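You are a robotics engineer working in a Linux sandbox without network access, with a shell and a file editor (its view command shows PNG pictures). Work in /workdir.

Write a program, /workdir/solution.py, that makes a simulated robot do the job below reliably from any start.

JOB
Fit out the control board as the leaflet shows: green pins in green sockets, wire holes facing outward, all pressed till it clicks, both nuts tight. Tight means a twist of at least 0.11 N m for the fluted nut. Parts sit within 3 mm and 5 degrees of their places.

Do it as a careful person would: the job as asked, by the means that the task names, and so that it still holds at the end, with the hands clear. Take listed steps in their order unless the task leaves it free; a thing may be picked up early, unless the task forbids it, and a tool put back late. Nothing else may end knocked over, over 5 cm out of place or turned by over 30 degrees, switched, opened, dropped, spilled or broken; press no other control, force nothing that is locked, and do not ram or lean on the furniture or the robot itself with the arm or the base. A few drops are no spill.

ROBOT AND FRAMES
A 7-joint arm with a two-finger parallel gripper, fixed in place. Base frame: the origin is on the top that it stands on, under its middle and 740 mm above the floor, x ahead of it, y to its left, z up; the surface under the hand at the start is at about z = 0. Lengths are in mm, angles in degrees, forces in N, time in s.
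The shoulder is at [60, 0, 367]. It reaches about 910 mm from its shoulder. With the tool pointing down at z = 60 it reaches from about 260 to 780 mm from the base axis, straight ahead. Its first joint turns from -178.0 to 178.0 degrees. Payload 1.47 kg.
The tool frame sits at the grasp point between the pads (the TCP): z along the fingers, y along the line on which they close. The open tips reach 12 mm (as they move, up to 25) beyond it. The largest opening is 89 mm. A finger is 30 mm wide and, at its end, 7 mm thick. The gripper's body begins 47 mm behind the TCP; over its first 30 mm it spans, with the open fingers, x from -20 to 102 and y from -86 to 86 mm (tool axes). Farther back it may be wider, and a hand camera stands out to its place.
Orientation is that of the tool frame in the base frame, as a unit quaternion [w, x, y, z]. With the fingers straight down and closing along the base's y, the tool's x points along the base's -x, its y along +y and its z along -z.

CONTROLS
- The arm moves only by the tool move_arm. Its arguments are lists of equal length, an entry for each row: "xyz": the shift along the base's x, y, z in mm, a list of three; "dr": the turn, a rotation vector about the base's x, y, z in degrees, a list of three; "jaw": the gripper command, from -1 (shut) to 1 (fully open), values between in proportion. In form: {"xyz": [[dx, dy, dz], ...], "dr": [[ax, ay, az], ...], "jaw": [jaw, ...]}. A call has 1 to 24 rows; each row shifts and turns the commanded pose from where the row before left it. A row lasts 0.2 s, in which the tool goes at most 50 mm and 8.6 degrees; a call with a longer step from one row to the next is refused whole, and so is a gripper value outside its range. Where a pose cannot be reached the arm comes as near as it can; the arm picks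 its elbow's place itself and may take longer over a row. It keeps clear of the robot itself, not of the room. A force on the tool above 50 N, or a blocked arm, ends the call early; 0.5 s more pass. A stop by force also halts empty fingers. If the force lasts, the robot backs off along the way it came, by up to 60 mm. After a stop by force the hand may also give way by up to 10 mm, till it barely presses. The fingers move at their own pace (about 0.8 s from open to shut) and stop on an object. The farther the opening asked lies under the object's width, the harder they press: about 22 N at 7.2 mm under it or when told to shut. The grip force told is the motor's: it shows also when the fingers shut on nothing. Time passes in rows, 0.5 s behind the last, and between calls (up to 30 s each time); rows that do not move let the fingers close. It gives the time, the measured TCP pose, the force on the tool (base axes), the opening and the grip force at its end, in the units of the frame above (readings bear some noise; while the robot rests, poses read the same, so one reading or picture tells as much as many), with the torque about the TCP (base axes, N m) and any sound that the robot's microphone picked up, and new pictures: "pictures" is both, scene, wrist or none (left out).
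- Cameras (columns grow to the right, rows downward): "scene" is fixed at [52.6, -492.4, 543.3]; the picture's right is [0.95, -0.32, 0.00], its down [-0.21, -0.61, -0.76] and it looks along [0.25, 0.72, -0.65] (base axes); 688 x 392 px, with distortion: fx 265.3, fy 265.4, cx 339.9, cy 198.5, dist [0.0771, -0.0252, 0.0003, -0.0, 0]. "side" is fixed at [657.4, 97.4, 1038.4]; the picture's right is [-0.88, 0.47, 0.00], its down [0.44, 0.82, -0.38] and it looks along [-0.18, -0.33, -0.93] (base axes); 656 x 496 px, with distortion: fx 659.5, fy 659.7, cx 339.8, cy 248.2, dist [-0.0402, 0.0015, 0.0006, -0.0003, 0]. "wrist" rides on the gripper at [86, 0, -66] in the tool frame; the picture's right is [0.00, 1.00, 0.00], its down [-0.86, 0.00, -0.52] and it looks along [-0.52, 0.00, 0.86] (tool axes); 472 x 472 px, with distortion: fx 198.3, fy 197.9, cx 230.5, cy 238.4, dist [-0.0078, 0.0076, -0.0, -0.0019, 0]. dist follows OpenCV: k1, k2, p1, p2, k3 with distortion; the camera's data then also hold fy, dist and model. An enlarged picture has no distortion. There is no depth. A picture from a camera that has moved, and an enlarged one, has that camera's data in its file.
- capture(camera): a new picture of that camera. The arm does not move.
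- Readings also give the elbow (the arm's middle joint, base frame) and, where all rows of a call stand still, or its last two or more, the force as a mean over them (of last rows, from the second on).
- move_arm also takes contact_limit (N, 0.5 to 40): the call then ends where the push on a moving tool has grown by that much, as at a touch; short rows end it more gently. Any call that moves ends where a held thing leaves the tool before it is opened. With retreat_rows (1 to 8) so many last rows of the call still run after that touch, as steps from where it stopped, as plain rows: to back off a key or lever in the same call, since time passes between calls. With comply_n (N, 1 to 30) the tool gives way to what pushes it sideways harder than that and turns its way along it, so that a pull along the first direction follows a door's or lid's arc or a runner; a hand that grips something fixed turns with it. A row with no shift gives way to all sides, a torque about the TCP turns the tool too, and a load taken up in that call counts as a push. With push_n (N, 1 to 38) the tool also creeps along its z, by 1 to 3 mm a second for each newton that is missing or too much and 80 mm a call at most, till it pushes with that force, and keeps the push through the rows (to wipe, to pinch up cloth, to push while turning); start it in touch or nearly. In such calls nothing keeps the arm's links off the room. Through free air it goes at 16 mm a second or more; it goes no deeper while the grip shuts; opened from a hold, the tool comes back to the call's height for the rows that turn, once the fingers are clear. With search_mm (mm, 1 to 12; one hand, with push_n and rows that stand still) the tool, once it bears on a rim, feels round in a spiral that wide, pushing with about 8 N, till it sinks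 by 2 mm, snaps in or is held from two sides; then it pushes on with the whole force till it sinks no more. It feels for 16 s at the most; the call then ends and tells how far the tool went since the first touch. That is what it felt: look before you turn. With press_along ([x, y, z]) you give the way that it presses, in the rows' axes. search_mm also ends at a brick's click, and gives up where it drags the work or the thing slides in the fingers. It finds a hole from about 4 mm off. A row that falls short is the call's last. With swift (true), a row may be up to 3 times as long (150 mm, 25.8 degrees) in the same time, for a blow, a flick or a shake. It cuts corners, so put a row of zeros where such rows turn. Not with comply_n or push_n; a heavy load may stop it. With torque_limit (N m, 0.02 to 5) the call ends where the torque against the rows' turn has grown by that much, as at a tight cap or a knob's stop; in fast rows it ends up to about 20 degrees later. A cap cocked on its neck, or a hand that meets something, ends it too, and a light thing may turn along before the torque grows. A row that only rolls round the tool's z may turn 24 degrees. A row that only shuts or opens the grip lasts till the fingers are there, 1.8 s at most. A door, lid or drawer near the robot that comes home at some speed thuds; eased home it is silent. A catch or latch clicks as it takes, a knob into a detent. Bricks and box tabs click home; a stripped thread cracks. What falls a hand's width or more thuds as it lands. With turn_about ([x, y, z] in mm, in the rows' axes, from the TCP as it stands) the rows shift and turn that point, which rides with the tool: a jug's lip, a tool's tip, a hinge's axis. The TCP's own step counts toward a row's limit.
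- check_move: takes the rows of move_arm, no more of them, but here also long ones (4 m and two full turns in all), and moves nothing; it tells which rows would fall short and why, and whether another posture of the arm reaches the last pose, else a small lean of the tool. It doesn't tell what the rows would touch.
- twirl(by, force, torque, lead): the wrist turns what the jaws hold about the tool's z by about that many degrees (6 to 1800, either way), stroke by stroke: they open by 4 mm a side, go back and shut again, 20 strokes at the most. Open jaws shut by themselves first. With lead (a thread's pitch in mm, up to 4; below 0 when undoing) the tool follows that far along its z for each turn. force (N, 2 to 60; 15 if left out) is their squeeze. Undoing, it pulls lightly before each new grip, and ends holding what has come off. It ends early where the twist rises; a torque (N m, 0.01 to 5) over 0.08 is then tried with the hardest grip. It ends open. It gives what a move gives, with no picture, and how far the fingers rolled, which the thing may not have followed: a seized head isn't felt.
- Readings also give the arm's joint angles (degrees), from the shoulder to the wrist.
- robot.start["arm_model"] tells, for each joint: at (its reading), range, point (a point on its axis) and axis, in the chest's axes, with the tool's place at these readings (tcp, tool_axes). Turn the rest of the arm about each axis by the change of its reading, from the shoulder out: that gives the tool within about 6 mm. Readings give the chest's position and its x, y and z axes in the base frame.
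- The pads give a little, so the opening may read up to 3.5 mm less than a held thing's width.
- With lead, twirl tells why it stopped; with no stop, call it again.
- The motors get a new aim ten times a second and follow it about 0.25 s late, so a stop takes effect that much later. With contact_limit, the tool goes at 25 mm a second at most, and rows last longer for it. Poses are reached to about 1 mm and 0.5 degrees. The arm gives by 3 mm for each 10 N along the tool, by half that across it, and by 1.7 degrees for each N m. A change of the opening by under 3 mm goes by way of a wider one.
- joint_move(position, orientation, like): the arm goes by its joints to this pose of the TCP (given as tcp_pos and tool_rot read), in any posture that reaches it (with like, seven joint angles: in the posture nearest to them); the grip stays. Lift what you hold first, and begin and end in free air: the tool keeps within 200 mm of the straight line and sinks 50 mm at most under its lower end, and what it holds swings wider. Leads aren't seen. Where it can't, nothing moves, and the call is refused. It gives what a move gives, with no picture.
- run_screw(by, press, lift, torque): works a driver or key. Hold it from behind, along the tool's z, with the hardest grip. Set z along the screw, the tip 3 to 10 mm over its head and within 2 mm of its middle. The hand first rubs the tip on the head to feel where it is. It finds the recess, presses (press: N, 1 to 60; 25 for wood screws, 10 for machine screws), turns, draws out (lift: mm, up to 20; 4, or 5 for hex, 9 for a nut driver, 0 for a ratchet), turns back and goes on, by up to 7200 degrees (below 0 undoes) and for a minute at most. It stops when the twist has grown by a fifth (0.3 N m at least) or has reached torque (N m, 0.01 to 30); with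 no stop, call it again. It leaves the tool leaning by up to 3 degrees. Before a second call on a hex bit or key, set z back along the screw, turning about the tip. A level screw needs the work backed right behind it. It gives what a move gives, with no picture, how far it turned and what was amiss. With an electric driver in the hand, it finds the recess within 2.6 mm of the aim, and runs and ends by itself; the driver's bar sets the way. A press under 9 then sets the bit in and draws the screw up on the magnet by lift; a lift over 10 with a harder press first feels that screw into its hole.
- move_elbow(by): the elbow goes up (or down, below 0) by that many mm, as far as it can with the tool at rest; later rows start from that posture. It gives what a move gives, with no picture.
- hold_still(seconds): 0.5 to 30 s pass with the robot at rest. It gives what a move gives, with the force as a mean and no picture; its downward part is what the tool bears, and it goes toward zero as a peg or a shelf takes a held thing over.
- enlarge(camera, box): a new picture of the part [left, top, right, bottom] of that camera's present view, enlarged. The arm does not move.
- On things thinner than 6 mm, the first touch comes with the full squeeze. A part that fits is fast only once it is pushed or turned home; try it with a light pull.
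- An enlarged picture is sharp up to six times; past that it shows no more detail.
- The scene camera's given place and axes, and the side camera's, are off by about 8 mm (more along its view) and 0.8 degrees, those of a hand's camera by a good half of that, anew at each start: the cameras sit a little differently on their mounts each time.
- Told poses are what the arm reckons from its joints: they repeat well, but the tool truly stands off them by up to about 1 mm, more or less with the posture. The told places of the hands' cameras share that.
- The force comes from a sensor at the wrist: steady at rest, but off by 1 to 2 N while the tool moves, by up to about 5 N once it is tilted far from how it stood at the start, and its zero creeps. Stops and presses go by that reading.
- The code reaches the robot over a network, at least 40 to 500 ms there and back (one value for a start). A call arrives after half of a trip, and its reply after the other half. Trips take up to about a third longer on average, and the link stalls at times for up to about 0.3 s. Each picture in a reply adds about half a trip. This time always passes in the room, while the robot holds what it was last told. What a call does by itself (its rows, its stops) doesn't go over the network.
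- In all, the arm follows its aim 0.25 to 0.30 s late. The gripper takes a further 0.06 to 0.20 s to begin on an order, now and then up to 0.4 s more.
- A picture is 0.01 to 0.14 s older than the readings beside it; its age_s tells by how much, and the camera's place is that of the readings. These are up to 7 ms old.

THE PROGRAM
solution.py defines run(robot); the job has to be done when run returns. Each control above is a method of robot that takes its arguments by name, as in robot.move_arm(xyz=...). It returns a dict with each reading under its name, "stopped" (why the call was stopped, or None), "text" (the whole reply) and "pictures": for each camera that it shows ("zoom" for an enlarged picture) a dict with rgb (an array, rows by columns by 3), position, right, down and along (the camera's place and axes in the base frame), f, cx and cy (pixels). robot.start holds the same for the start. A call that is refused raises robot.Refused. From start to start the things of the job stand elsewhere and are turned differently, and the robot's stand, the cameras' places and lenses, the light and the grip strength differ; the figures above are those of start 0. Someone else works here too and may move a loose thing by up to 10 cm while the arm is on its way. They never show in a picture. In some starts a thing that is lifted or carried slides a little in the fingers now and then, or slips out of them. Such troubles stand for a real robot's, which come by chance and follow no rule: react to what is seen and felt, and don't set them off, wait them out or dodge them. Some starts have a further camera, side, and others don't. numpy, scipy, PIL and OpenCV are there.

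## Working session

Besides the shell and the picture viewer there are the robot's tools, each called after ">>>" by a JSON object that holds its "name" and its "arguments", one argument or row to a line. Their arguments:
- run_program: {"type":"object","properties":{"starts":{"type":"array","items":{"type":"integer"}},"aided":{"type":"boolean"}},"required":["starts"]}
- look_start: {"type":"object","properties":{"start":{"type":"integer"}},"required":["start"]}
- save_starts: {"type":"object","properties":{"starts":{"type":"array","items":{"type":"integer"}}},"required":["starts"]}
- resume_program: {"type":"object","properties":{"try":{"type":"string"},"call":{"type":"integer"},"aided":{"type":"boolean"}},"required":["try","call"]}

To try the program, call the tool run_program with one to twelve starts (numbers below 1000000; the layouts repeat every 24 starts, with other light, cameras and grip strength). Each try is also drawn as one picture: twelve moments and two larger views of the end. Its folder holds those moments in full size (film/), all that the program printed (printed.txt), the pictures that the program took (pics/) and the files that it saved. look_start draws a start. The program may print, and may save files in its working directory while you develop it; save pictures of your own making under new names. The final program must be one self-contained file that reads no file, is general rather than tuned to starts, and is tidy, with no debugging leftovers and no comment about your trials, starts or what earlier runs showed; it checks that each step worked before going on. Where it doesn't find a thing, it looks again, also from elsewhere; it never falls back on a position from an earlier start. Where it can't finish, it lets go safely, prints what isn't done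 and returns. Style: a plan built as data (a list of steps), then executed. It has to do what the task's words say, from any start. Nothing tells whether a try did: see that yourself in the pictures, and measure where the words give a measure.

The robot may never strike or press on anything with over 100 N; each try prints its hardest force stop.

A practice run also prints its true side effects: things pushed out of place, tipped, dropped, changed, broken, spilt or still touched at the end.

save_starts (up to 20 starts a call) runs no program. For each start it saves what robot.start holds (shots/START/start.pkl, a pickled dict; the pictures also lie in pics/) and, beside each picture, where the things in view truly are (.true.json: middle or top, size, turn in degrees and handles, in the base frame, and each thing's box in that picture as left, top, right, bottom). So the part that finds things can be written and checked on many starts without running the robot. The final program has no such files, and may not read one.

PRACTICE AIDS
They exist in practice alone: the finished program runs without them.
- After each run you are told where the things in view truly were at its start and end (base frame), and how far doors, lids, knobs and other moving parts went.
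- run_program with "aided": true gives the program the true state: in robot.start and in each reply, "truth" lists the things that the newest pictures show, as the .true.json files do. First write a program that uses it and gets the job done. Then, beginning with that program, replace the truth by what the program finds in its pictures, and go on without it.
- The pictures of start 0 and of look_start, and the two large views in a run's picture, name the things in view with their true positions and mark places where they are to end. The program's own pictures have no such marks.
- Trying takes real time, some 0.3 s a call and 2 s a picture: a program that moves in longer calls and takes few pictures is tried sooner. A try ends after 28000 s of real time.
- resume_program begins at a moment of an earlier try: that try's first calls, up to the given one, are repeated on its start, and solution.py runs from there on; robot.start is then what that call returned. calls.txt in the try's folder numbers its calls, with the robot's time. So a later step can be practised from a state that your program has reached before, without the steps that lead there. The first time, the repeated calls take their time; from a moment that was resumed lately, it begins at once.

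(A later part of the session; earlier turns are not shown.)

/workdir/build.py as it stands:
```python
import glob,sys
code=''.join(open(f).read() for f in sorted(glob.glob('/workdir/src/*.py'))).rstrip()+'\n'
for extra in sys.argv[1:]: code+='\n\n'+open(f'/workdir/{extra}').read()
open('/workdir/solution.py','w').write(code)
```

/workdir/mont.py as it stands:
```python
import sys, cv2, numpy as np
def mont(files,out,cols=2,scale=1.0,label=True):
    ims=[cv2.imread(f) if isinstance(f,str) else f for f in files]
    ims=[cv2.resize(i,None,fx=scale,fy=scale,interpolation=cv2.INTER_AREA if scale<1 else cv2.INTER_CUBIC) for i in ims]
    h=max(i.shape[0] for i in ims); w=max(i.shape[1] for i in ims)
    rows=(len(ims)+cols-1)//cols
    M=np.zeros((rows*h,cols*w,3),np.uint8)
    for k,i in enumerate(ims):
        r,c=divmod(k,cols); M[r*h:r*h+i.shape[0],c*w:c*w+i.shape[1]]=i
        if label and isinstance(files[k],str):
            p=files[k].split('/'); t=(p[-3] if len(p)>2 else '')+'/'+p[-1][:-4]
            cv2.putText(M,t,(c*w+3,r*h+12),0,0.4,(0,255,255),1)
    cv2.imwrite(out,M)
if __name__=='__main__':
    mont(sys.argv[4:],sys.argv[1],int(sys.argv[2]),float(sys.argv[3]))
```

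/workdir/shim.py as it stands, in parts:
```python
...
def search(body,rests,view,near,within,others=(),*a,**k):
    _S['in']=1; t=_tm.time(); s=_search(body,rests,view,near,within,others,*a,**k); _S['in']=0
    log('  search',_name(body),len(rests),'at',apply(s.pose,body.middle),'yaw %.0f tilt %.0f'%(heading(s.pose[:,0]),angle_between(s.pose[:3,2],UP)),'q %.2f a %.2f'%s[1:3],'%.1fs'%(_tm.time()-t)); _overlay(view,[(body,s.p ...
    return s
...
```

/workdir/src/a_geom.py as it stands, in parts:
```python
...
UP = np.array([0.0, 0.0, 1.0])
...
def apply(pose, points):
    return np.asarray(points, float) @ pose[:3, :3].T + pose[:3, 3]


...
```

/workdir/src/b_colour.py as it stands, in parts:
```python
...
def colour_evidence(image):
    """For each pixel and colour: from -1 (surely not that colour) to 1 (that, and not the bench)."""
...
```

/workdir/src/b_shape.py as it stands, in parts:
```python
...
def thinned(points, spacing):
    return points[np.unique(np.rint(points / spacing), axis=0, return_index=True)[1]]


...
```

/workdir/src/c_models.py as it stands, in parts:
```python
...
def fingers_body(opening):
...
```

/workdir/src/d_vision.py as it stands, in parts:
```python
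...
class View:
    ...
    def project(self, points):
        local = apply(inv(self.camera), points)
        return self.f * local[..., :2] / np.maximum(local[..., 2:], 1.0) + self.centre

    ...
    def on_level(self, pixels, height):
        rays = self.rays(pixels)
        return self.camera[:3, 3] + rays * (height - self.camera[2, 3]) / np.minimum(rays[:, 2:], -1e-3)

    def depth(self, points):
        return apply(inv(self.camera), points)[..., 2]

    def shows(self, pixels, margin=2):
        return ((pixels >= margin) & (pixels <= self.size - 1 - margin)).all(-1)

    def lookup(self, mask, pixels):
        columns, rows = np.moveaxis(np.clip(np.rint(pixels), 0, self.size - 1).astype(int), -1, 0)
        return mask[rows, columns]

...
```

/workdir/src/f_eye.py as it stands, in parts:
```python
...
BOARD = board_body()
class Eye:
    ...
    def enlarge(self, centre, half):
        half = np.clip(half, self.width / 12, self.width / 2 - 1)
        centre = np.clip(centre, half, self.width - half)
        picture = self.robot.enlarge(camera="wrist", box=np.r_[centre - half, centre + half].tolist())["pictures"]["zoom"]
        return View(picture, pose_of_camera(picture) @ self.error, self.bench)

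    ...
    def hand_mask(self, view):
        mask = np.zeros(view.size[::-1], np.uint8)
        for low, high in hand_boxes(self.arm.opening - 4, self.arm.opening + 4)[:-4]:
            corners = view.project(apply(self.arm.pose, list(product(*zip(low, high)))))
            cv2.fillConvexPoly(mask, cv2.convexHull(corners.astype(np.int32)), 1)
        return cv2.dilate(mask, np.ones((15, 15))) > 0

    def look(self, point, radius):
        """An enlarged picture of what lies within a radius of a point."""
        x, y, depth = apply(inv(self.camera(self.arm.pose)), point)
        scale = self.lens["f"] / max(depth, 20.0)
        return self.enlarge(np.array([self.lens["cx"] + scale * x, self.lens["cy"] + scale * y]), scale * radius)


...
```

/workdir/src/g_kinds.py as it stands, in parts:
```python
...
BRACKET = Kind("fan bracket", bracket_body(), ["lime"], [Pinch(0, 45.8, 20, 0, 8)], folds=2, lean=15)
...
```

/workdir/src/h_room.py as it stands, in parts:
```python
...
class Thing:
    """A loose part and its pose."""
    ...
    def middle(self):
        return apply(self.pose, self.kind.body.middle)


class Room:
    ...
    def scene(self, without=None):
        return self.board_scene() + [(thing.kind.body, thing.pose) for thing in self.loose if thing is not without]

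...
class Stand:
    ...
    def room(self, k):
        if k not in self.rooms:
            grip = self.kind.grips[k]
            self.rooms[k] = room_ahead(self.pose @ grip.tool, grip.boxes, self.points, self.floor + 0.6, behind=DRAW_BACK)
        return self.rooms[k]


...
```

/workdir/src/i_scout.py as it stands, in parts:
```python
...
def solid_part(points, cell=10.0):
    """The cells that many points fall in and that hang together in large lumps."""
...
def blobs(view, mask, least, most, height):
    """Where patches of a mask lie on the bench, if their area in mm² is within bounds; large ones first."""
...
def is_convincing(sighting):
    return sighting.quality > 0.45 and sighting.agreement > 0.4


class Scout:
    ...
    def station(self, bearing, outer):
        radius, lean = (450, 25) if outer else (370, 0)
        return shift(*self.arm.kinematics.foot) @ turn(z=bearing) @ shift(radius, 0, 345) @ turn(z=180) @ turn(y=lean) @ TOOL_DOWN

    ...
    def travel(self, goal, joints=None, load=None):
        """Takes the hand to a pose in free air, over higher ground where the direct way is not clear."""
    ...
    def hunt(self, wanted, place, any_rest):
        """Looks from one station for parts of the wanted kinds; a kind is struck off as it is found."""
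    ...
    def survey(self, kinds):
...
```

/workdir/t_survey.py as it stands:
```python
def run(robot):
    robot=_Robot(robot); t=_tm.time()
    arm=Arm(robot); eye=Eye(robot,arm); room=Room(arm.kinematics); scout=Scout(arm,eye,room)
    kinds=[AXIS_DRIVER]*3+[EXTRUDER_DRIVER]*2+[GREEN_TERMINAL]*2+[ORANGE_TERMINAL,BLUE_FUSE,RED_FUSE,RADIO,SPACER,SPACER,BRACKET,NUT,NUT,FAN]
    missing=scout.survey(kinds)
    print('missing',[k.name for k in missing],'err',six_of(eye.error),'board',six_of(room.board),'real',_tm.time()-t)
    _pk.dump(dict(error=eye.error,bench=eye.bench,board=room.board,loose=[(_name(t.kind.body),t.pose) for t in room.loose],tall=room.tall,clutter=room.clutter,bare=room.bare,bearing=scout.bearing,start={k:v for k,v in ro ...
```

```bash
cd /workdir; cat src/g_kinds.py src/h_room.py src/i_scout.py
```

```text
# ---------------------------------------------------------------- kinds of part, and how they can be held

BENCH_TOP = 0.5
FINGER_PLAY = 7.0
SIDE_STEPS = np.arange(-20.0, 21.0)

# Two opposite faces: the turn of their normal from the part's y, their distance, and their extent.
Pinch = namedtuple("Pinch", "angle width breadth bottom top")
# The deepest useful pose of the tool in the part's frame, the face's square millimetres in the tool's
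# x and z, and the room that the part itself leaves the hand.
Grip = namedtuple("Grip", "tool width boxes face room")


def room_ahead(tool, boxes, points, floor, steps=SIDE_STEPS, behind=0.0):
    """How far the hand may go along its z (below 0: must draw back), for each step along its x.

    points: x, y, z and the margin to keep from each. behind: so much of the way there must be free too.
    """
    up = tool[2, :3]
    height = (np.where(up > 0, boxes[:, 0], boxes[:, 1]) @ up).min() + tool[2, 3] - floor
    room = (height + steps * up[0]) / max(-up[2], 0.05)
    local = np.c_[apply(inv(tool), points[:, :3]), points[:, 3]]
    x, y, z, margin = local[(np.abs(local[:, :3] - [25, 0, -160]) < [130, 115, 205]).all(1)].T
    for low, high in boxes:
        near = (y + margin > low[1]) & (y - margin < high[1]) & (z + margin > low[2] - behind) & (z - margin < high[2])
        if near.any():
            inside = np.abs(x[near, None] - steps - (low[0] + high[0]) / 2) < (high[0] - low[0]) / 2 + margin[near, None]
            room = np.minimum(room, np.where(inside, (z - margin - high[2])[near, None], np.inf).min(0))
    return room


def with_margin(points, margin):
    return np.c_[points, np.full(len(points), margin)]


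def grips_at(body, pinch):
    across, along = np.arange(0.5 - pinch.breadth / 2, pinch.breadth / 2), np.arange(pinch.top - 0.5, pinch.bottom, -1)
    face = apply(turn(z=pinch.angle), [(x, 0, z) for x in across for z in along])
    boxes, grips = hand_boxes(pinch.width, pinch.width + FINGER_PLAY), []
    for pitch in range(-180, 180, 15):
        tool = shift(*face.mean(0)) @ turn(z=pinch.angle) @ turn(y=pitch) @ TOOL_DOWN
        depths = apply(inv(tool), face)[:, 2]
        tool = tool @ shift(z=min(depths.max() + 4, depths.min() + 18) - tip_reach(pinch.width))
        room = room_ahead(tool, boxes, with_margin(body.outline, 0.7), -1e6)
        grips.append(Grip(tool, pinch.width, boxes, apply(inv(tool), face)[:, ::2], np.minimum(room, 0)))
    return grips


def resting_poses(body, symmetries):
    """The different ways in which a body can lie on the bench, the most upright first."""
    weight = np.average(body.centres, axis=0, weights=[solid.volume for solid in body.solids])
    planes = np.unique(ConvexHull(body.points).equations.round(4) + 0.0, axis=0)
    normals, heights = planes[:, :3], -(planes[:, :3] @ weight + planes[:, 3])
    nudged = [normals @ turn(*nudge)[:3, :3] for nudge in np.r_[6 * np.eye(3), -6 * np.eye(3)]]
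    steady = np.all([(tilted @ normals.T / heights).argmax(1) == np.arange(len(planes)) for tilted in nudged], axis=0)
    downs = []
    for down in sorted(normals[steady], key=lambda n: (n[2], -abs(n[0]))):
        if all(angle_between(down, alike[:3, :3] @ other) > 17 for other in downs for alike in symmetries):
            downs.append(down)
    poses = []
    for down in downs:
        pose = turn(y=180 - angle_between(down, UP)) @ turn(z=-heading(down))
        middle, lowest = apply(pose, body.middle), apply(pose, body.points)[:, 2].min()
        poses.append(shift(-middle[0], -middle[1], BENCH_TOP - lowest) @ pose)
    return poses


class Kind:
    """A kind of part. folds: how often a turn repeats it. lean: how far the hand may lean when fitting it."""

    def __init__(self, name, body, colours, pinches, folds=1, lean=30, two_ended=False):
        self.name, self.body, self.colours, self.lean = name, body, [COLOUR_NAMES.index(c) for c in colours], lean
        self.symmetries = [turn(z=360 * k / folds) for k in range(folds)]
        angles = sorted({(360 * k // folds + half) % 360 for k in range(folds) for half in (0, 180)})
        self.grips = [g for pinch in pinches for a in angles for g in grips_at(body, pinch._replace(angle=pinch.angle + a))]
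        if two_ended:
            self.symmetries += [alike @ turned_about(body.middle, y=180) for alike in self.symmetries]
        self.rests = resting_poses(body, self.symmetries)


DRIVER_PINCHES = [Pinch(0, 13.9, 9, 10.2, 22), Pinch(90, 8.9, 14, 10.2, 22), Pinch(0, 20.4, 16, 8.2, 10.2), Pinch(90, 16.7, 20, 8.2, 10.2)]
TERMINAL_PINCHES = [Pinch(0, 11.9, 14, 8.5, 22.5), Pinch(90, 15.4, 11, 8.5, 22.5)]
AXIS_DRIVER = Kind("axis driver", driver_body("purple"), ["purple"], DRIVER_PINCHES)
EXTRUDER_DRIVER = Kind("extruder driver", driver_body("red"), ["red"], DRIVER_PINCHES)
GREEN_TERMINAL = Kind("green terminal block", terminal_body("green"), ["green"], TERMINAL_PINCHES)
ORANGE_TERMINAL = Kind("orange terminal block", terminal_body("orange"), ["orange"], TERMINAL_PINCHES)
BLUE_FUSE = Kind("blue fuse", fuse_body("blue"), ["blue"], [Pinch(0, 18.8, 5, 7, 19)], folds=2)
RED_FUSE = Kind("red fuse", fuse_body("red"), ["red"], [Pinch(0, 18.8, 5, 7, 19)], folds=2)
RADIO = Kind("radio module", radio_body(), ["white", "metal"], [Pinch(0, 24.9, 16, 8.2, 10.2), Pinch(90, 16.6, 20, 7.2, 10.2)])
SPACER = Kind("spacer", spacer_body(), ["yellow"], [Pinch(0, 14, 5, 0, 31.6)], folds=12, two_ended=True)
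BRACKET = Kind("fan bracket", bracket_body(), ["lime"], [Pinch(0, 45.8, 20, 0, 8)], folds=2, lean=15)
NUT = Kind("fluted nut", nut_body(), ["black"], [Pinch(0, 20.7, 6, 0, 11)], folds=10, lean=0)
FAN = Kind("fan", fan_body(), ["black", "yellow"], [Pinch(0, 40, 20, 0, 10)], folds=4, lean=15)


# ---------------------------------------------------------------- what stands on the bench, and ways past it

LIFT, DRAW_BACK = 20.0, 70.0


class Thing:
    """A loose part and its pose."""

    def __init__(self, kind, pose):
        self.kind, self.pose = kind, pose

    def middle(self):
        return apply(self.pose, self.kind.body.middle)


class Room:
    """All that is known to take up space: the board, the parts, tall furniture and low clutter."""

    def __init__(self, kinematics):
        self.kinematics, self.board, self.loose, self.fitted = kinematics, None, [], []
        self.clutter, self.bare = np.zeros((0, 3)), np.zeros((0, 3))
        self.set_tall(np.zeros((0, 3)))

    def set_tall(self, points):
        column = [apply(turn(z=a), [55, 0, z]) + self.kinematics.foot for a in range(0, 360, 20) for z in range(120, 440, 20)]
        self.tall = np.r_[points, column]
        self.tall_tree = KDTree(self.tall)

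    def board_scene(self):
        return [] if self.board is None else [(BOARD, self.board)] + [(kind.body, self.board @ seat) for kind, seat in self.fitted]

    def scene(self, without=None):
        return self.board_scene() + [(thing.kind.body, thing.pose) for thing in self.loose if thing is not without]

    def obstacles(self, without=None):
        fixed = [with_margin(apply(pose, body.outline), 0.8) for body, pose in self.board_scene()]
        loose = [with_margin(apply(t.pose, t.kind.body.outline), 2.5) for t in self.loose if t is not without]
        return np.concatenate(fixed + loose + [with_margin(self.clutter, 1.5), with_margin(self.tall, 11)])

    def spare_spots(self, without=None):
        """A few roomy places within easy reach, where a part can be set down."""
        reach = norm((self.bare - self.kinematics.foot)[:, :2], axis=1)
        places = self.bare[(reach > 380) & (reach < 590)]
        if not len(places):
            return []
        space = KDTree(self.obstacles(without)[:, :2]).query(places[:, :2])[0]
        merit = np.minimum(space, 90) - 0.05 * norm(places - self.board[:3, 3], axis=1)
        spots = []
        for k in np.argsort(-merit):
            if space[k] > 35 and len(spots) < 3 and all(norm(places[k] - spot) > 70 for spot in spots):
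                spots.append(places[k] * [1, 1, 0])
        return spots

    def arm_is_clear(self, joints):
        points = self.kinematics.forward(joints)[1]
        links = np.concatenate([np.linspace(points[a], points[b], 8) for a, b in ((3, 4), (5, 6))])
        return links[:, 2].min() > 75 and self.tall_tree.query(links)[0].min() > 68

    def posture(self, *tools):
        """Joint angles for the last pose, if the arm reaches all of them in turn and stays clear."""
        joints = None
        for tool in tools:
            joints = self.kinematics.solve(tool) if joints is None else self.kinematics.refine(tool, joints)
            if joints is None or not self.arm_is_clear(joints):
                return None
        return joints

    def way_is_clear(self, start, end, boxes, points, extra):
        """Whether hand and arm stay clear while the joints turn evenly; midway by an extra margin."""
        ends = np.array([self.kinematics.forward(joints)[0][:3, 3] for joints in (start, end)])
        for joints in np.linspace(start, end, int(np.abs(end - start).max() / 3) + 3)[1:-1]:
            tool = self.kinematics.forward(joints)[0]
            margin = min(extra, 0.2 * norm(ends - tool[:3, 3], axis=1).min()) - 0.5
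            if room_ahead(tool, boxes, points + [0, 0, 0, margin], 15, np.zeros(1))[0] < 0 or not self.arm_is_clear(joints):
                return False
        return True


def hover_over(tool):
    return shift(z=LIFT) @ tool @ shift(z=-DRAW_BACK)


class Stand:
    """A pose that a part has or is to have, with the cost of each grip that is possible there."""

    def __init__(self, kind, pose, floor, lean, points, foot, onward=None):
        self.kind, self.pose, self.floor, self.onward, self.rooms = kind, pose, floor, onward, {}
        self.points = points[norm(points[:, :3] - pose[:3, 3], axis=1) < 420]
        tools = pose @ np.array([grip.tool for grip in kind.grips])
        leans = np.degrees(np.arccos(np.clip(-tools[:, 2, 2], -1, 1)))
        outward = (pose[:3, 3] - foot)[:2] / norm((pose[:3, 3] - foot)[:2])
        costs = 0.6 * (leans / 30) ** 2 + 0.15 * (1 + tools[:, :2, 1] @ [-outward[1], outward[0]] * -1)
        self.costs = {k: costs[k] for k in np.flatnonzero((leans < lean + 4) & (np.abs(tools[:, 2, 1]) < 0.3))}

    def room(self, k):
        if k not in self.rooms:
            grip = self.kind.grips[k]
            self.rooms[k] = room_ahead(self.pose @ grip.tool, grip.boxes, self.points, self.floor + 0.6, behind=DRAW_BACK)
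        return self.rooms[k]


# Carrying a part from where it is to a goal: the tool's pose in the part's frame, and the area held.
Carry = namedtuple("Carry", "cost key tool width area goal")


def firmest_hold(grip, room):
    """The step along x and the depth at which the pads hold most of the face, and that area."""
    pad_end = np.maximum(room, -40) + tip_reach(grip.width) - 1.4
    inside = np.minimum(15 - np.abs(grip.face[:, :1] - SIDE_STEPS), pad_end - grip.face[:, 1:])
    areas = np.clip(inside + 0.5, 0, 1).sum(0)
    best = (areas * (1 - 0.004 * np.abs(SIDE_STEPS))).argmax()
    return grip.tool @ shift(SIDE_STEPS[best], 0, room[best]), areas[best]


class Planner:
    """Chooses how to take a part to its seat: in one go, or by way of a spare spot."""

    def __init__(self, room, thing, seat, barred):
        self.room, self.kind, self.barred = room, thing.kind, barred
        self.points, self.spots, self.stages = room.obstacles(thing), room.spare_spots(thing), {}
        self.start = self.stand(thing.pose, apply(thing.pose, self.kind.body.points)[:, 2].min())
        self.seats = [self.stand(room.board @ seat @ alike, room.board[2, 3] + PCB_TOP, self.kind.lean) for alike in self.kind.symmetries]

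    def stand(self, pose, floor, lean=60, onward=None):
        return Stand(self.kind, pose, floor, lean, self.points, self.room.kinematics.foot, onward)

    def best_carry(self, start, goals, limit=np.inf):
        pairs = sorted((cost + goal.costs[k], n, k) for n, goal in enumerate(goals) for k, cost in start.costs.items() if k in goal.costs)
        best, reached = None, {}
        for cost, n, k in pairs:
            grip, goal = self.kind.grips[k], goals[n]
            if cost + 0.15 >= limit:
                break
            room = np.minimum(grip.room, start.room(k))
            if reached.get(k) is False or start is self.start and k in self.barred or firmest_hold(grip, room)[1] < 11:
                continue
            tool, area = firmest_hold(grip, np.minimum(room, goal.room(k)))
            if area < 11 or cost + 25 / area >= limit:
                continue
            reached[k] = self.reaches(start.pose @ tool)
            if reached[k] and self.reaches(goal.pose @ tool) and (goal.onward is None or goal.onward(goal)):
                best = Carry(cost + 25 / area, k, tool, grip.width, area, goal)
                limit = best.cost - 0.1
        return best

    def reaches(self, tool):
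        return self.room.posture(shift(z=-3) @ tool, hover_over(tool)) is not None

    def staged(self, rest):
        """Stands at the spare spots for one way of lying; each tells whether the part gets on from there."""
        if rest not in self.stages:
            known = {}

            def onward(stand):
                if stand not in known:
                    known[stand] = self.next_carry(stand, rest) is not None
                return known[stand]

            self.stages[rest] = [self.stand(shift(*spot) @ turn(z=yaw) @ self.kind.rests[rest], BENCH_TOP, onward=onward)
                                 for spot in self.spots for yaw in range(0, 360, 30)]
        return self.stages[rest]

    def next_carry(self, start, rests):
        """The first carry on the way to the seat; it may set the part down in so many of its rests."""
        direct = self.best_carry(start, self.seats)
        if direct and (direct.cost < 2.5 or start is not self.start):
            return direct
        for rest in range(rests):
            carry = self.best_carry(start, self.staged(rest), direct.cost - 1.5 if direct else np.inf)
            if carry:
                return carry
        return direct

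    def first_carry(self):
        down = self.start.pose[2, :3]
        gaps = [min(angle_between(down, alike[:3, :3] @ rest[2, :3]) for alike in self.kind.symmetries) for rest in self.kind.rests]
        return self.next_carry(self.start, int(np.argmin(gaps)) + 1)


# ---------------------------------------------------------------- looking round

def stereo_points(first, second, hand):
    """Points in space, and their colours, from two views taken side by side."""
    baseline = second.camera[:3, 3] - first.camera[:3, 3]
    right = baseline / norm(baseline)
    down = np.cross(first.camera[:3, 2] + second.camera[:3, 2], right)
    axes = np.c_[right, down / norm(down), np.cross(right, down / norm(down))]
    span, (width, height) = 128, first.size
    rays = np.dstack([*((np.mgrid[-span:width, 0:height].T - first.size / 2) / first.f).transpose(2, 0, 1), np.ones((height, width + span))]) @ axes.T
    images, masks = [], []
    for view in (first, second):
        pixels = view.project(view.camera[:3, 3] + 500 * rays)
        images.append(np.clip(view.sample(pixels) * 120, 0, 255).astype(np.uint8))
        masks.append(view.shows(pixels, 4) & ~view.lookup(hand, pixels))
    matcher = cv2.StereoSGBM_create(0, span, 5, 600, 2400, 1, 0, 15, 150, 1, cv2.STEREO_SGBM_MODE_HH)
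    disparity = matcher.compute(*images) / 16
    rows, columns = np.nonzero((disparity > 8) & masks[0])
    both = masks[1][rows, np.maximum(columns - disparity[rows, columns].astype(int), 0)]
    rows, columns = rows[both], columns[both]
    points = first.camera[:3, 3] + rays[rows, columns] * first.f * norm(baseline) / disparity[rows, columns, None]
    return points, images[0][rows, columns] / 120 - 0.05


def solid_part(points, cell=10.0):
    """The cells that many points fall in and that hang together in large lumps."""
    cells, counts = np.unique(np.rint(points / cell).astype(int), axis=0, return_counts=True)
    cells = cells[counts >= 3]
    grid = np.zeros(np.ptp(cells, axis=0) + 1, bool)
    index = tuple((cells - cells.min(0)).T)
    grid[index] = True
    lumps = ndimage.label(grid, np.ones((3, 3, 3)))[0][index]
    return cells[np.bincount(lumps)[lumps] > 40] * cell


def blobs(view, mask, least, most, height):
    """Where patches of a mask lie on the bench, if their area in mm² is within bounds; large ones first."""
    closed = cv2.morphologyEx(mask.astype(np.uint8), cv2.MORPH_CLOSE, np.ones((3, 3)))
    _, _, stats, centres = cv2.connectedComponentsWithStats(closed)
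    places = view.on_level(centres, height)[1:]
    areas = stats[1:, cv2.CC_STAT_AREA] * (view.depth(places) / view.f) ** 2
    return [places[k] for k in np.argsort(-areas) if least < areas[k] < most]


def is_convincing(sighting):
    return sighting.quality > 0.45 and sighting.agreement > 0.4


class Scout:
    """Moves the hand about, maps the bench and finds the board and the parts."""

    def __init__(self, arm, eye, room):
        self.arm, self.eye, self.room, self.pairs, self.tiles = arm, eye, room, {}, {}
        self.bearing = heading(arm.pose[:3, 3] - arm.kinematics.foot)

    def station(self, bearing, outer):
        radius, lean = (450, 25) if outer else (370, 0)
        return shift(*self.arm.kinematics.foot) @ turn(z=bearing) @ shift(radius, 0, 345) @ turn(z=180) @ turn(y=lean) @ TOOL_DOWN

    def stations(self):
        return [(self.bearing + a, True) for a in (-50, -25, 0, 25, 50)] + [(self.bearing + a, False) for a in (45, 15, -15, -45)]

    def travel(self, goal, joints=None, load=None):
        """Takes the hand to a pose in free air, over higher ground where the direct way is not clear."""
        arm, room = self.arm, self.room
        joints = room.posture(goal) if joints is None else joints
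        if joints is None:
            raise Trouble("the hand can't get there")
        boxes, points = hand_boxes(arm.opening, arm.opening), room.obstacles()
        boxes = boxes if load is None else np.r_[boxes, [[load.min(0), load.max(0)]]]
        raised = [shift(z=np.clip(260 - pose[2, 3], 0, 110)) @ pose for pose in (arm.pose, goal)]
        up, down = [(pose, arm.kinematics.refine(pose, near)) for pose, near in zip(raised, (arm.joints, joints))]
        high = [(pose, room.posture(pose)) for pose in (self.station(self.bearing, False) @ shift(z=60), self.station(self.bearing, False))]
        detours = [[], [up], [down], [up, down]] + [way for top in high for way in ([top], [up, top], [top, down], [up, top, down])]
        for extra, detour in product((22, 6), detours):
            legs = detour + [(goal, joints)]
            postures = [arm.joints] + [posture for _, posture in legs]
            if all(p is not None for p in postures) and all(room.way_is_clear(a, b, boxes, points, extra) for a, b in zip(postures, postures[1:])):
                if all(arm.swing(*leg) for leg in legs):
                    return
                if norm(arm.joints - postures[0]) > 1:
                    break
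        raise Trouble("no clear way was found")

    def take_pair(self, bearing, outer):
        views = []
        for aside in (-3.5, 3.5):
            self.travel(self.station(bearing + aside, outer))
            views.append(self.eye.whole_view())
        self.pairs[bearing, outer] = views, self.eye.hand_mask(views[1]), self.eye.error
        return views[1]

    def map_tall_things(self):
        found = []
        for views, hand, error in self.pairs.values():
            found.append(stereo_points(*[view.moved(inv(error) @ self.eye.error) for view in views], hand)[0])
        points = np.concatenate(found)
        points = points[(points[:, 2] > 28) & (norm(points - self.arm.kinematics.foot, axis=1) < 1050)]
        for body, pose in self.room.scene():
            local = apply(inv(pose), points)
            points = points[((local < body.low - 22) | (local > body.high + 22)).any(1)]
        self.room.set_tall(solid_part(points))

    def learn_bench_colour(self, views, hand):
        points, colours = stereo_points(*views, hand)
        level = colours[np.abs(points[:, 2]) < 22]
        if len(level) > 5000:
            self.eye.bench = np.median(level, axis=0) * views[0].bench
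        return len(level) > 5000

    def spot_board(self):
        view = self.eye.whole_view()
        for place in blobs(view, colour_evidence(view.image)[..., COLOUR_NAMES.index("pcb")] > 0.3, 2500, 30000, PCB_TOP):
            sighting = search(BOARD, [np.eye(4)], self.eye.look(place, 165), place, 70, self.room.scene(), sag=8)
            if sighting.quality > 0.45 and sighting.agreement > 0.4:
                return sighting.pose
        return None

    def find_board(self):
        self.room.board = None
        for aside in (0, 30, -30, 60, -60, 90, -90, 15, -15, 45, -45):
            place = (self.bearing + aside, True)
            try:
                self.take_pair(*place)
            except Trouble:
                continue
            if self.learn_bench_colour(*self.pairs[place][:2]):
                pose = self.spot_board()
                if pose is not None:
                    self.room.board = pose
                    return
        raise Trouble("the control board was not found")

    def calibrate(self):
        """Measures how the camera sits on the hand, from the board seen from several sides and from the fingers."""
        arm, eye, room = self.arm, self.eye, self.room
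        flat = shift(*room.board[:2, 3]) @ turn(z=heading(room.board[:, 0]))
        target, sightings = apply(flat, [0, -15, PCB_TOP]), []

        def add(body, pose, view, leeway, slack, known):
            sighting = sight(body, pose, view, leeway, slack=slack)
            fit = fit_pose(body, sighting.pose, view, leeway, reaches=(4, 3))
            if fit.quality > (0.58 if known is None else 0.42):
                sightings.append((view.camera @ inv(eye.error), view.camera, body, fit, known))
                eye.error, room.board = solve_mount(sightings, flat)

        for yaw, lean in ((180, 25), (215, 0), (260, 0), (300, 0), (180, 0), (140, 0), (100, 0), (60, 0)):
            tool = turn(z=self.bearing + yaw) @ turn(y=lean) @ TOOL_DOWN
            tool = shift(*(target - apply(tool, eye.mount[:3, 3] + 300 * np.array([-0.55, 0, 0.835])))) @ tool
            if room_ahead(tool, hand_boxes(FULL_OPENING, FULL_OPENING), room.obstacles() + [0, 0, 0, 20], 0, np.zeros(1))[0] >= 0:
                try:
                    self.travel(tool)
                except Trouble:
                    continue
                add(BOARD, room.board, eye.look(target, 105), [8, 8, 8, 1, 1, 1.5], 12 if len(sightings) < 3 else 5, None)
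        if len(sightings) < 3:
            raise Trouble("the board was not seen clearly from enough sides")
        self.travel(self.station(self.bearing + 15, True))
        for opening in (45, 30, 18):
            arm.grip(opening)
            add(fingers_body(arm.opening), arm.pose, eye.look(apply(arm.pose, [8, 0, 10]), opening / 2 + 20), [2, 2, 2, 0.3, 0.3, 0.3], 2.5, arm.pose)
        arm.grip(FULL_OPENING)

    def hunt(self, wanted, place, any_rest):
        """Looks from one station for parts of the wanted kinds; a kind is struck off as it is found."""
        self.travel(self.station(*place))
        width = self.eye.width
        view = self.eye.enlarge(width * np.array([0.5, 0.29 if place[1] else 0.38]), width / 4)
        evidence, hidden = colour_evidence(view.image), self.eye.hand_mask(view)
        self.tiles[place] = view, ~hidden & (evidence[..., 1:].max(-1) < 0.25)
        for x, y in view.project(self.room.tall[view.depth(self.room.tall) > 50]):
            cv2.circle(hidden.view(np.uint8), (int(x), int(y)), 7, 1, -1)
        cv2.fillConvexPoly(hidden.view(np.uint8), cv2.convexHull(view.project(apply(self.room.board, BOARD.points)).astype(np.int32)), 1)
        for kind in list(dict.fromkeys(wanted)):
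            body, mask = kind.body, (evidence[..., kind.colours].max(-1) > 0.3) & ~hidden
            for spot in blobs(view, mask, 0.15 * body.radius ** 2, 4 * body.radius ** 2, body.middle[2] / 2):
                if kind in wanted and all(norm((t.middle() - spot)[:2]) > min(t.kind.body.radius, 25) for t in self.room.loose):
                    close = self.eye.look(spot, 1.4 * body.radius + 10)
                    others = [(fingers_body(self.arm.opening), self.arm.pose)] + self.room.scene()
                    sighting = search(body, kind.rests if any_rest else kind.rests[:1], close, spot, 0.5 * body.radius + 5, others)
                    if is_convincing(sighting):
                        self.room.loose.append(Thing(kind, sighting.pose))
                        wanted.remove(kind)

    def map_clutter(self):
        """Sorts the bench into bare places and those where something unknown lies."""
        grid = np.mgrid[-900:900:3.0, -900:900:3.0, 3:4].reshape(3, -1).T + self.arm.kinematics.foot
        seen, bare = np.zeros((2, len(grid)), bool)
        for view, mask in self.tiles.values():
            pixels = view.project(grid)
            shown = view.shows(pixels) & (view.depth(grid) > 50)
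            seen |= shown
            bare[shown] |= view.lookup(mask, pixels[shown])
        unknown = grid[ndimage.binary_opening((seen & ~bare).reshape(600, 600), np.ones((2, 2))).ravel()]
        known = np.concatenate([apply(pose, body.outline) for body, pose in self.room.scene()])
        on_board = (np.abs(apply(inv(self.room.board), unknown)[:, :2]) < BOARD.high[:2]).all(1)
        unknown = unknown[~on_board & (KDTree(known[:, :2]).query(unknown[:, :2])[0] > 7)]
        self.room.clutter, self.room.bare = thinned(unknown, 4) + 7 * UP, thinned(grid[bare], 15)

    def survey(self, kinds):
        self.arm.move(shift(z=max(0.0, 380 - self.arm.pose[2, 3])) @ self.arm.pose)
        self.find_board()
        self.bearing = heading(self.room.board[:3, 3] - self.arm.kinematics.foot)
        for place in self.stations():
            self.take_pair(*place)
        self.map_tall_things()
        self.calibrate()
        self.map_tall_things()
        wanted = list(kinds)
        for place in self.stations():
            self.hunt(wanted, place, False)
        self.map_tall_things()
        self.map_clutter()
        return wanted
```

View /workdir/start0/pics/000_side.png

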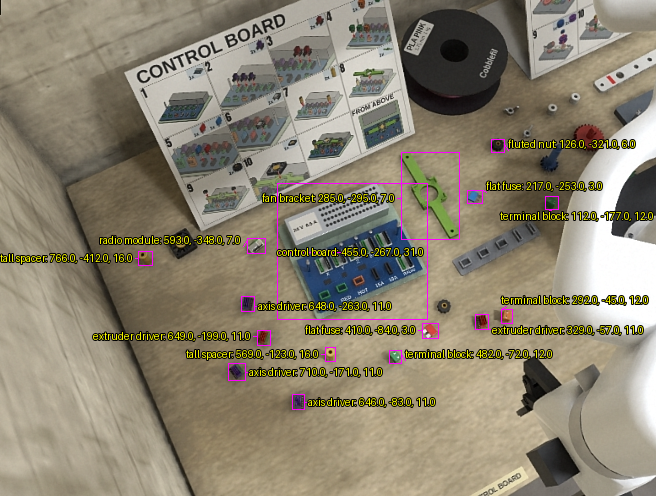

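```bash
cd /workdir; cat mech.py t_world.py dev.py; grep -c . runs/013_start3/log.txt; grep -v "search" runs/013_start3/log.txt | cut -c1-170 | tail -30
```

```text
from dev import *
import os
globals().update(load('a_geom','b_colour','b_shape','c_models','d_vision','d_find','e_arm','f_eye'))
class M:
    def __init__(s,robot,start):
        s.r=robot; s.arm=Arm(robot); s.eye=Eye(robot,s.arm); s.kin=s.arm.kinematics
        s.eye.error,s.B,s.eye.bench=pickle.load(open('/workdir/data/cal.pkl','rb'))[start]
        s.truth=pickle.load(open(f'/workdir/data/{start}.pkl','rb'))[1]; s.n=0; s.on=[]
    def show(s,tag,full=False):
        l=s.arm.reading; print(tag,'t',l['time'],l['tcp_pos'],'F',l['contact_force'],'M',l['moment'],'w',l['gripper_width'],l['gripper_force'],'|',l['stopped'],'|',{k:v for k,v in l.items() if k not in s.r.start and k not in('text','pictures','truth','joints allow a turn about the tool\'s z of')})
        if full: print(l['text'])
    def go(s,T):
        j=s.kin.solve(T); assert j is not None,T; s.arm.swing(T,j)
    def up(s,z=120):
        T=s.arm.pose.copy(); T[2,3]=max(T[2,3],z); s.arm.move(T)
    def save(s,v,scene,name):
        rgb=np.clip((v.image-0.05)*s.eye.bench,0,255); s.n+=1
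        cv2.imwrite(f'v{s.n:02d}_{name}.png',overlay(globals(),v,rgb,scene,S=1))
    def part(s,name,near):
        t=min([t for t in s.truth if t['name']==name],key=lambda t:norm(np.array(t['centre'][:2])-near)); c=t['centre']
        if name=='flat fuse': return shift(c[0],c[1],3)@turn(z=t['yaw'])@turn(y=90)@shift(z=-9.5)
        return shift(c[0],c[1],0.5)@turn(z=t['yaw'])
    def pick(s,body,X,g,w,gap=10):
        s.arm.grip(w+gap+14); s.go(shift(z=90)@X@g)
        v=s.eye.look(apply(X,body.middle),body.radius*1.3); S=sight(body,X,v,[3,3,.6,.3,.3,4],[(fingers_body(s.arm.opening),s.arm.pose)],4); print('table',six_of(inv(X)@S.pose),np.array(S[1:3])); X=S.pose
        s.save(v,[(body,X)],'table'); s.arm.grip(w+gap)
        print(s.arm.move(shift(z=12)@X@g),s.arm.settle(X@g,0.3)); H=inv(s.arm.pose)@X
        s.arm.grip(w-8); s.show('gripped'); s.up(); s.show('lifted'); return H
    def inhand(s,body,H,lee=(.3,.3,1.5,1,2,1),others=()):
        X=s.arm.pose@H; v=s.eye.look(apply(X,body.middle),body.radius*1.3); F=[(fingers_body(s.arm.opening),s.arm.pose)]
        S=sight(body,X,v,lee,F+list(others)); H2=inv(s.arm.pose)@S.pose; print('inhand',six_of(H2@shift(*body.middle)@inv(shift(*apply(H,body.middle))))[:3]*0+apply(H2,body.middle)-apply(H,body.middle),six_of(H2@inv(H))[3:],np.array(S[1:3]))
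        s.save(v,[(body,S.pose)]+F+list(others),'hand'); return H2
    def board(s,P,held,rad=55):
        v=s.eye.look(P,rad); O=[(fingers_body(s.arm.opening),s.arm.pose)]+held+[(b,s.B@p) for b,p in s.on]
        S=sight(BOARD,s.B,v,[1.5,1.5,1,.15,.15,.5],O); print('board',apply(S.pose@inv(s.B),P)-P,six_of(S.pose@inv(s.B))[3:],np.array(S[1:3])); s.B=S.pose
        s.save(v,[(BOARD,s.B)]+O,'board')
    def over(s,body,H,seat,h,lee=(.3,.3,1.5,1,2,1)):
        s.go(shift(z=70)@s.B@seat@inv(H)); s.arm.move(shift(z=h+8)@s.B@seat@inv(H)); s.show('over')
        H=s.inhand(body,H,lee,[(BOARD,s.B)]); s.board(apply(s.B@seat,[0,0,6]),[(body,s.arm.pose@H)]); return H
    def steps(s,n,d,base,lim=12):
        L=[]
        for k in range(n):
            r=s.arm.rows([[0,0,-d],[0,0,0],[0,0,0]],np.zeros((3,3))); o=s.arm.pose[:3,3]-base[:3,3]
            L.append('(%.1f %.1f %.1f|%.1f%s)'%(*o,r['mean force'][2],' '+r['heard'] if 'heard' in r else ''))
            if abs(s.arm.force[2])>lim: break
        print('   ',' '.join(L))
    def done(s,body,seat,w):
        s.arm.grip(w+8); s.show('open'); s.up(s.arm.pose[2,3]+35)
        F=[(fingers_body(s.arm.opening),s.arm.pose),(BOARD,s.B)]
        v=s.eye.look(apply(s.B@seat,body.middle),body.radius*1.6); S=sight(body,s.B@seat,v,[.3,.3,2,1,1,1],F); print('done',six_of(inv(s.B@seat)@S.pose),np.array(S[1:3])); s.save(v,[(body,S.pose)]+F,'done'); s.on.append((body,seat)); s.up(140)
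def down(yaw,z,w): return turn(z=yaw)@shift(z=z+tip_reach(w))@TOOL_DOWN

def lean(X,yaw,pitch,anchor,floor,w):
    """tool pose in the part frame: world heading of the camera side, pitch (camera up >0)"""
    R=turn(z=yaw+180)@turn(y=pitch)@TOOL_DOWN; A=apply(X,anchor); q=np.array([-12*np.clip(pitch/25,-1,1),0,tip_reach(w)-4])
    low=4+ (12*abs(np.sin(np.radians(pitch)))-abs(q[0]*np.sin(np.radians(pitch))))
    return inv(X)@shift(A[0],A[1],floor+low)@R@shift(*-q)
from dev import *
import sys
globals().update(load('a_geom','b_colour','b_shape','c_models','d_vision','d_find','e_arm','f_eye','g_kinds'))
ims=[]
for f in sys.argv[1:]:
    w=pickle.load(open(f,'rb')); im=np.zeros((520,520,3),np.uint8); R=turn(z=-34-w['bearing'])
    def dots(P,c,r):
        P=apply(R,P-[60,0,0])
        for k,p in enumerate(P): cv2.circle(im,(int((p[0]+130)/2),int((330-p[1])/2)),r,c if not callable(c) else c(p),-1)
    dots(w['bare'],(70,70,70),1); T=w['tall']; dots(T[np.argsort(-T[:,2])],lambda p:(0,int(min(255,p[2])),255),2); dots(w['clutter'],(255,120,0),1)
    dots(apply(w['board'],BOARD.outline),(255,255,255),0)
    for n,p in w['loose']: dots(apply(p,globals()[n].body.outline),(0,255,0),0)
    ims.append(im)
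mont(ims,'tmp/a.png',min(3,len(ims)),1.5 if len(ims)==1 else 1)
import pickle,numpy as np,cv2
np.set_printoptions(suppress=True,linewidth=160,precision=2)
from mont import mont
def load(*names,g=None):
    g={} if g is None else g
    for n in names: exec(compile(open(f'/workdir/src/{n}.py').read(),n,'exec'),g)
    return g
def told(p):
    M=np.c_[p['right'],p['down'],p['along']]; u,s,v=np.linalg.svd(M); T=np.eye(4); T[:3,:3]=u@v; T[:3,3]=p['position']; return T
def overlay(g,view,rgb,scene,which=None,S=2,crop=None):
    im=cv2.resize((255*(rgb[:,:,::-1]/255.)**0.75).astype(np.uint8),None,fx=S,fy=S,interpolation=cv2.INTER_CUBIC)
    for k in (range(len(scene)) if which is None else which):
        b,p=scene[k]
        e=g['visible_edges'](b,p,[s for i,s in enumerate(scene) if i!=k],view,step=3)
        for u,c in zip(e.pixels,e.contrast):
            cv2.circle(im,tuple(np.round((u+0.5)*S-0.5).astype(int)),0 if S<2 else 1,(0,255,255) if np.abs(c).sum()>0 else (255,255,0),-1)
    if crop:
        b,p=scene[0]; u=view.project(g['apply'](p,b.points))*S; c=(u.min(0)+u.max(0))/2; h=(u.max(0)-u.min(0)).max()*0.6
        im=cv2.warpAffine(im,np.array([[2*h/crop,0,c[0]-h],[0,2*h/crop,c[1]-h]]),(crop,crop),flags=cv2.INTER_LINEAR|cv2.WARP_INVERSE_MAP)
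    return im
302
[85] joint_move   t 82.4 [379.2, -278.2, 199.4] F [0.0, 0.0, -0.5] w 88.8 0.3 j [-38   3  -4 137   1  40 112]  
[86] move_arm 1  t 83.3 [379.2, -278.7, 199.5] F [0.0, -0.2, -0.2] w 88.8 0.1 j   
[87]   sight BOARD d [-0.08  0.02 -0.09] [-0.11  0.11  0.03] q 0.78 a 0.84
[88] joint_move   t 87.0 [486.9, -143.4, 345.2] F [-0.4, 0.0, -0.5] w 88.8 0.0 j [-18 -20  -1 143   0  32   0]  
[89] move_arm 1  t 87.9 [486.9, -143.6, 345.3] F [-0.5, 0.2, -0.5] w 88.8 0.1 j   
[90] move_arm 1  t 89.3 [486.9, -143.6, 345.2] F [-0.4, 0.2, -0.5] w 44.8 0.0 j   
[91]   sight FINGERS d [-0.08  0.58 -0.36] [ 0.01  0.02 -0.12] q 0.52 a 0.67
[92] move_arm 1  t 91.0 [486.9, -143.6, 345.2] F [-0.4, 0.1, -0.5] w 29.6 0.1 j   
[93]   sight FINGERS d [0.19 0.04 0.55] [ 0.03  0.08 -0.08] q 0.64 a 0.68
[94] move_arm 1  t 92.7 [486.9, -143.6, 345.1] F [-0.5, 0.1, -0.5] w 17.6 0.0 j   
[95]   sight FINGERS d [ 0.18 -0.02  0.89] [ 0.01  0.09 -0.14] q 0.74 a 0.71
[96] move_arm 1  t 94.9 [486.9, -143.6, 345.0] F [-0.4, 0.0, -0.5] w 88.8 0.0 j   
[97] joint_move   t 99.2 [109.2, -447.0, 345.6] F [0.1, 0.4, 0.4] w 88.8 0.1 j [-82 -20  -2 144  -1  32   1]  
[98] move_arm 1  t 100.2 [109.8, -447.2, 344.4] F [0.1, 0.3, 0.3] w 88.8 0.0 j   
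[118] joint_move   t 109.0 [293.7, -384.2, 345.0] F [-0.2, 0.4, 0.0] w 88.8 0.1 j [-59 -20   0 144   0  32   0]  
[119] move_arm 1  t 110.7 [293.7, -384.3, 345.0] F [-0.2, 0.3, 0.0] w 88.8 0.0 j   
[223] joint_move   t 152.8 [434.8, -250.4, 344.3] F [-0.5, 0.2, -0.4] w 88.8 0.1 j [-34 -20   0 143   0  32   0]  
[224] move_arm 1  t 154.3 [435.0, -249.4, 344.8] F [-0.4, 0.3, -0.5] w 88.8 0.0 j   
[288] joint_move   t 181.3 [504.4, -68.7, 345.5] F [-0.7, 0.3, -0.9] w 88.8 0.0 j [ -9 -20   0 144   0  32   0]  
[289] move_arm 1  t 182.9 [505.0, -67.6, 344.6] F [-0.6, 0.4, -0.8] w 88.8 0.0 j   
[297] joint_move   t 187.4 [491.8, 126.0, 344.5] F [-0.7, 0.0, -0.9] w 88.8 0.0 j [ 16 -20   0 144   0  32   0]  
[298] move_arm 1  t 189.1 [491.6, 127.3, 344.6] F [-0.6, -0.1, -0.9] w 88.8 0.3 j   
[305] joint_move   t 192.7 [423.1, 73.1, 345.0] F [-0.3, 0.2, -0.5] w 88.8 0.0 j [ 13 -20  -2 134   0  66   0]  
[306] move_arm 1  t 193.5 [422.9, 73.2, 344.8] F [-0.3, 0.3, -0.5] w 88.8 0.0 j   
[319] joint_move   t 199.3 [410.6, -118.3, 345.0] F [-0.3, 0.4, -0.3] w 88.8 0.1 j [-18 -20  -1 134   0  66   0]  
[320] move_arm 1  t 200.2 [410.7, -118.4, 344.9] F [-0.1, 0.2, -0.4] w 88.8 0.0 j   
[327] joint_move   t 203.7 [304.1, -278.0, 344.4] F [-0.1, 0.1, -0.1] w 88.8 0.1 j [-48 -20  -1 134   0  66   0]  
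[328] move_arm 1  t 204.5 [304.4, -277.2, 345.4] F [-0.1, 0.1, -0.5] w 88.8 0.1 j   
[330] joint_move   t 206.4 [132.4, -362.6, 345.2] F [-0.1, 0.4, -0.4] w 88.8 0.1 j [-76 -20  -2 134  -1  66   1]  
[331] move_arm 1  t 207.2 [132.9, -362.6, 345.3] F [-0.2, 0.3, -0.4] w 88.8 0.0 j   
```

```bash
cd /workdir; python3 t_world.py runs/013_start3/world.pkl; ls runs/013_start3 | head -20; ls runs/013_start3/pics | wc -l; cat mont.py
```

```text
calls.txt
film
film.png
log.txt
pics
printed.txt
solution.py
v0009_s_BOARD.jpg
v0066_BOARD.jpg
v0069_BOARD.jpg
v0072_BOARD.jpg
v0075_BOARD.jpg
v0078_BOARD.jpg
v0081_BOARD.jpg
v0084_BOARD.jpg
v0087_BOARD.jpg
v0091_FINGERS.jpg
v0093_FINGERS.jpg
v0095_FINGERS.jpg
v0100_s_RADIO.jpg
508
import sys, cv2, numpy as np
def mont(files,out,cols=2,scale=1.0,label=True):
    ims=[cv2.imread(f) if isinstance(f,str) else f for f in files]
    ims=[cv2.resize(i,None,fx=scale,fy=scale,interpolation=cv2.INTER_AREA if scale<1 else cv2.INTER_CUBIC) for i in ims]
    h=max(i.shape[0] for i in ims); w=max(i.shape[1] for i in ims)
    rows=(len(ims)+cols-1)//cols
    M=np.zeros((rows*h,cols*w,3),np.uint8)
    for k,i in enumerate(ims):
        r,c=divmod(k,cols); M[r*h:r*h+i.shape[0],c*w:c*w+i.shape[1]]=i
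        if label and isinstance(files[k],str):
            p=files[k].split('/'); t=(p[-3] if len(p)>2 else '')+'/'+p[-1][:-4]
            cv2.putText(M,t,(c*w+3,r*h+12),0,0.4,(0,255,255),1)
    cv2.imwrite(out,M)
if __name__=='__main__':
    mont(sys.argv[4:],sys.argv[1],int(sys.argv[2]),float(sys.argv[3]))
```

View /workdir/tmp/a.png

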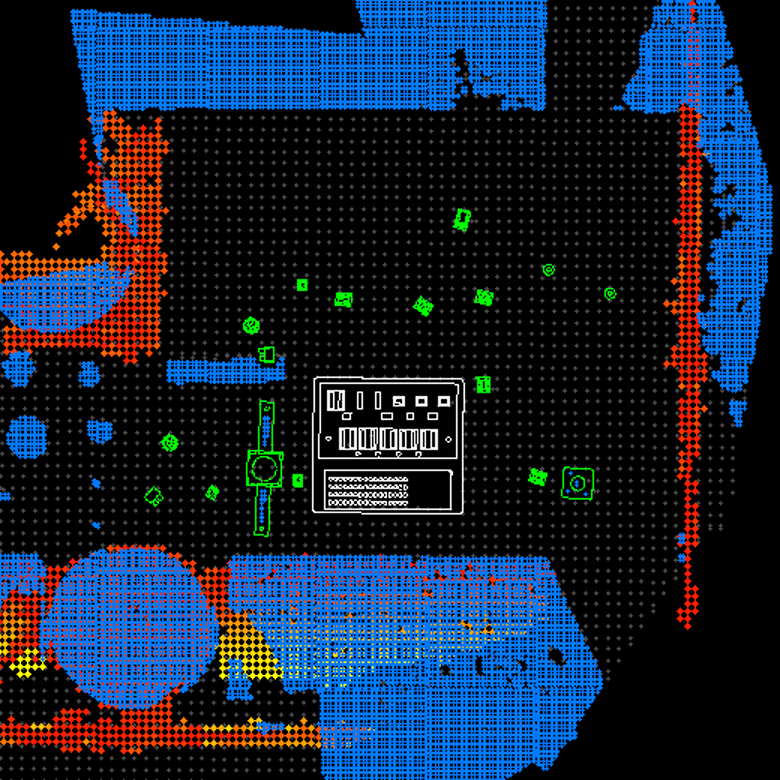

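```bash
cd /workdir; python3 - <<'E'
import re
s=open('src/i_scout.py').read()
old=s[s.index('def blobs('):s.index('def is_convincing')]
new='''def blobs(view, mask, least, most, height):
    """Place and area of the patches of a mask whose area in mm² is within bounds; large ones first."""
    closed = cv2.morphologyEx(mask.astype(np.uint8), cv2.MORPH_CLOSE, np.ones((3, 3)))
    _, _, stats, centres = cv2.connectedComponentsWithStats(closed)
    places = view.on_level(centres, height)[1:]
    areas = stats[1:, cv2.CC_STAT_AREA] * (view.depth(places) / view.f) ** 2
    return [(places[k], areas[k]) for k in np.argsort(-areas) if least < areas[k] < most]


def ring(centre, radius):
    around = np.radians(np.arange(0, 360, 15))
    return centre + radius * np.c_[np.cos(around), np.sin(around), 0 * around]


def is_within(body, pose, points, margin):
    local = apply(inv(pose), points)
    return ((local > body.low - margin) & (local < body.high + margin)).all(1)


'''
s=s.replace(old,new)
s=s.replace('''        points = np.concatenate(found)
        points = points[(points[:, 2] > 28) & (norm(points - self.arm.kinematics.foot, axis=1) < 1050)]
        for body, pose in self.room.scene():
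            local = apply(inv(pose), points)
            points = points[((local < body.low - 22) | (local > body.high + 22)).any(1)]
''','''        points = np.concatenate(found)
        self.level = solid_part(points[np.abs(points[:, 2]) < 10] * [1, 1, 0])
        points = points[(points[:, 2] > 28) & (norm(points - self.arm.kinematics.foot, axis=1) < 1050)]
        for body, pose in self.room.scene():
            points = points[~is_within(body, pose, points, 22)]
''')
s=s.replace("self.pairs, self.tiles = arm, eye, room, {}, {}","self.pairs, self.tiles, self.level = arm, eye, room, {}, {}, None")
s=s.replace("for place in blobs(view, colour_evidence","for place, _ in blobs(view, colour_evidence")
old=s[s.index('    def hunt('):s.index('    def survey(')]
new='''    def hunt(self, wanted, place, any_rest):
        """Looks from one station for parts of the wanted kinds; a kind is struck off as it is found."""
        self.travel(self.station(*place))
        width = self.eye.width
        view = self.eye.enlarge(width * np.array([0.5, 0.29 if place[1] else 0.38]), width / 4)
        self.tiles[place] = view, self.pick_out(wanted, view, any_rest)

    def pick_out(self, wanted, view, any_rest):
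        """Takes a closer look at each patch of a wanted colour on the bench; gives the mask of bare bench."""
        evidence, hidden = colour_evidence(view.image), self.eye.hand_mask(view)
        bare = ~hidden & (evidence[..., 1:].max(-1) < 0.25)
        cv2.fillConvexPoly(hidden.view(np.uint8), cv2.convexHull(view.project(apply(self.room.board, BOARD.points)).astype(np.int32)), 1)
        for kind in list(dict.fromkeys(wanted)):
            body, mask = kind.body, (evidence[..., kind.colours].max(-1) > 0.3) & ~hidden
            for spot, area in blobs(view, mask, 0.15 * body.radius ** 2, 4 * body.radius ** 2, body.middle[2] / 2):
                known = any(is_within(t.kind.body, t.pose, [spot], 4)[0] for t in self.room.loose if t.kind is not BRACKET or kind is BRACKET)
                if kind in wanted and not known and view.lookup(bare, view.project(ring(spot, 0.75 * np.sqrt(area) + 9))).mean() > 0.3:
                    close = self.eye.look(spot, 1.4 * body.radius + 10)
                    others = [(fingers_body(self.arm.opening), self.arm.pose)] + self.room.scene()
                    sighting = search(body, kind.rests if any_rest else kind.rests[:1], close, spot, 0.5 * body.radius + 5, others)
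                    if is_convincing(sighting):
                        self.room.loose.append(Thing(kind, sighting.pose))
                        wanted.remove(kind)
        return bare

    def map_clutter(self):
        """Sorts the bench into bare places and those where something unknown lies."""
        grid = np.mgrid[-900:900:3.0, -900:900:3.0, 3:4].reshape(3, -1).T + self.arm.kinematics.foot
        seen, bare = np.zeros((2, len(grid)), bool)
        for view, mask in self.tiles.values():
            pixels = view.project(grid)
            shown = view.shows(pixels) & (view.depth(grid) > 50)
            seen |= shown
            bare[shown] |= view.lookup(mask, pixels[shown])
        unknown = (seen & ~bare).reshape(600, 600)
        unknown = ndimage.binary_opening(unknown, np.ones((2, 2))) & ~ndimage.binary_erosion(unknown, iterations=5)
        unknown, bare = grid[unknown.ravel()], thinned(grid[bare], 15)
        for body, pose in self.room.scene():
            unknown = unknown[~is_within(body, pose, unknown, 6)]
        self.room.clutter = thinned(unknown, 4) + 7 * UP
        tree = KDTree(self.level)
        self.room.bare = bare[np.all([tree.query(bare + offset)[0] < 20 for offset in ring(0, 45)[::3]], axis=0)]

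'''
s=s.replace(old,new)
open('src/i_scout.py','w').write(s)
E
python3 build.py shim.py t_survey.py
```

```text
(no output)
```

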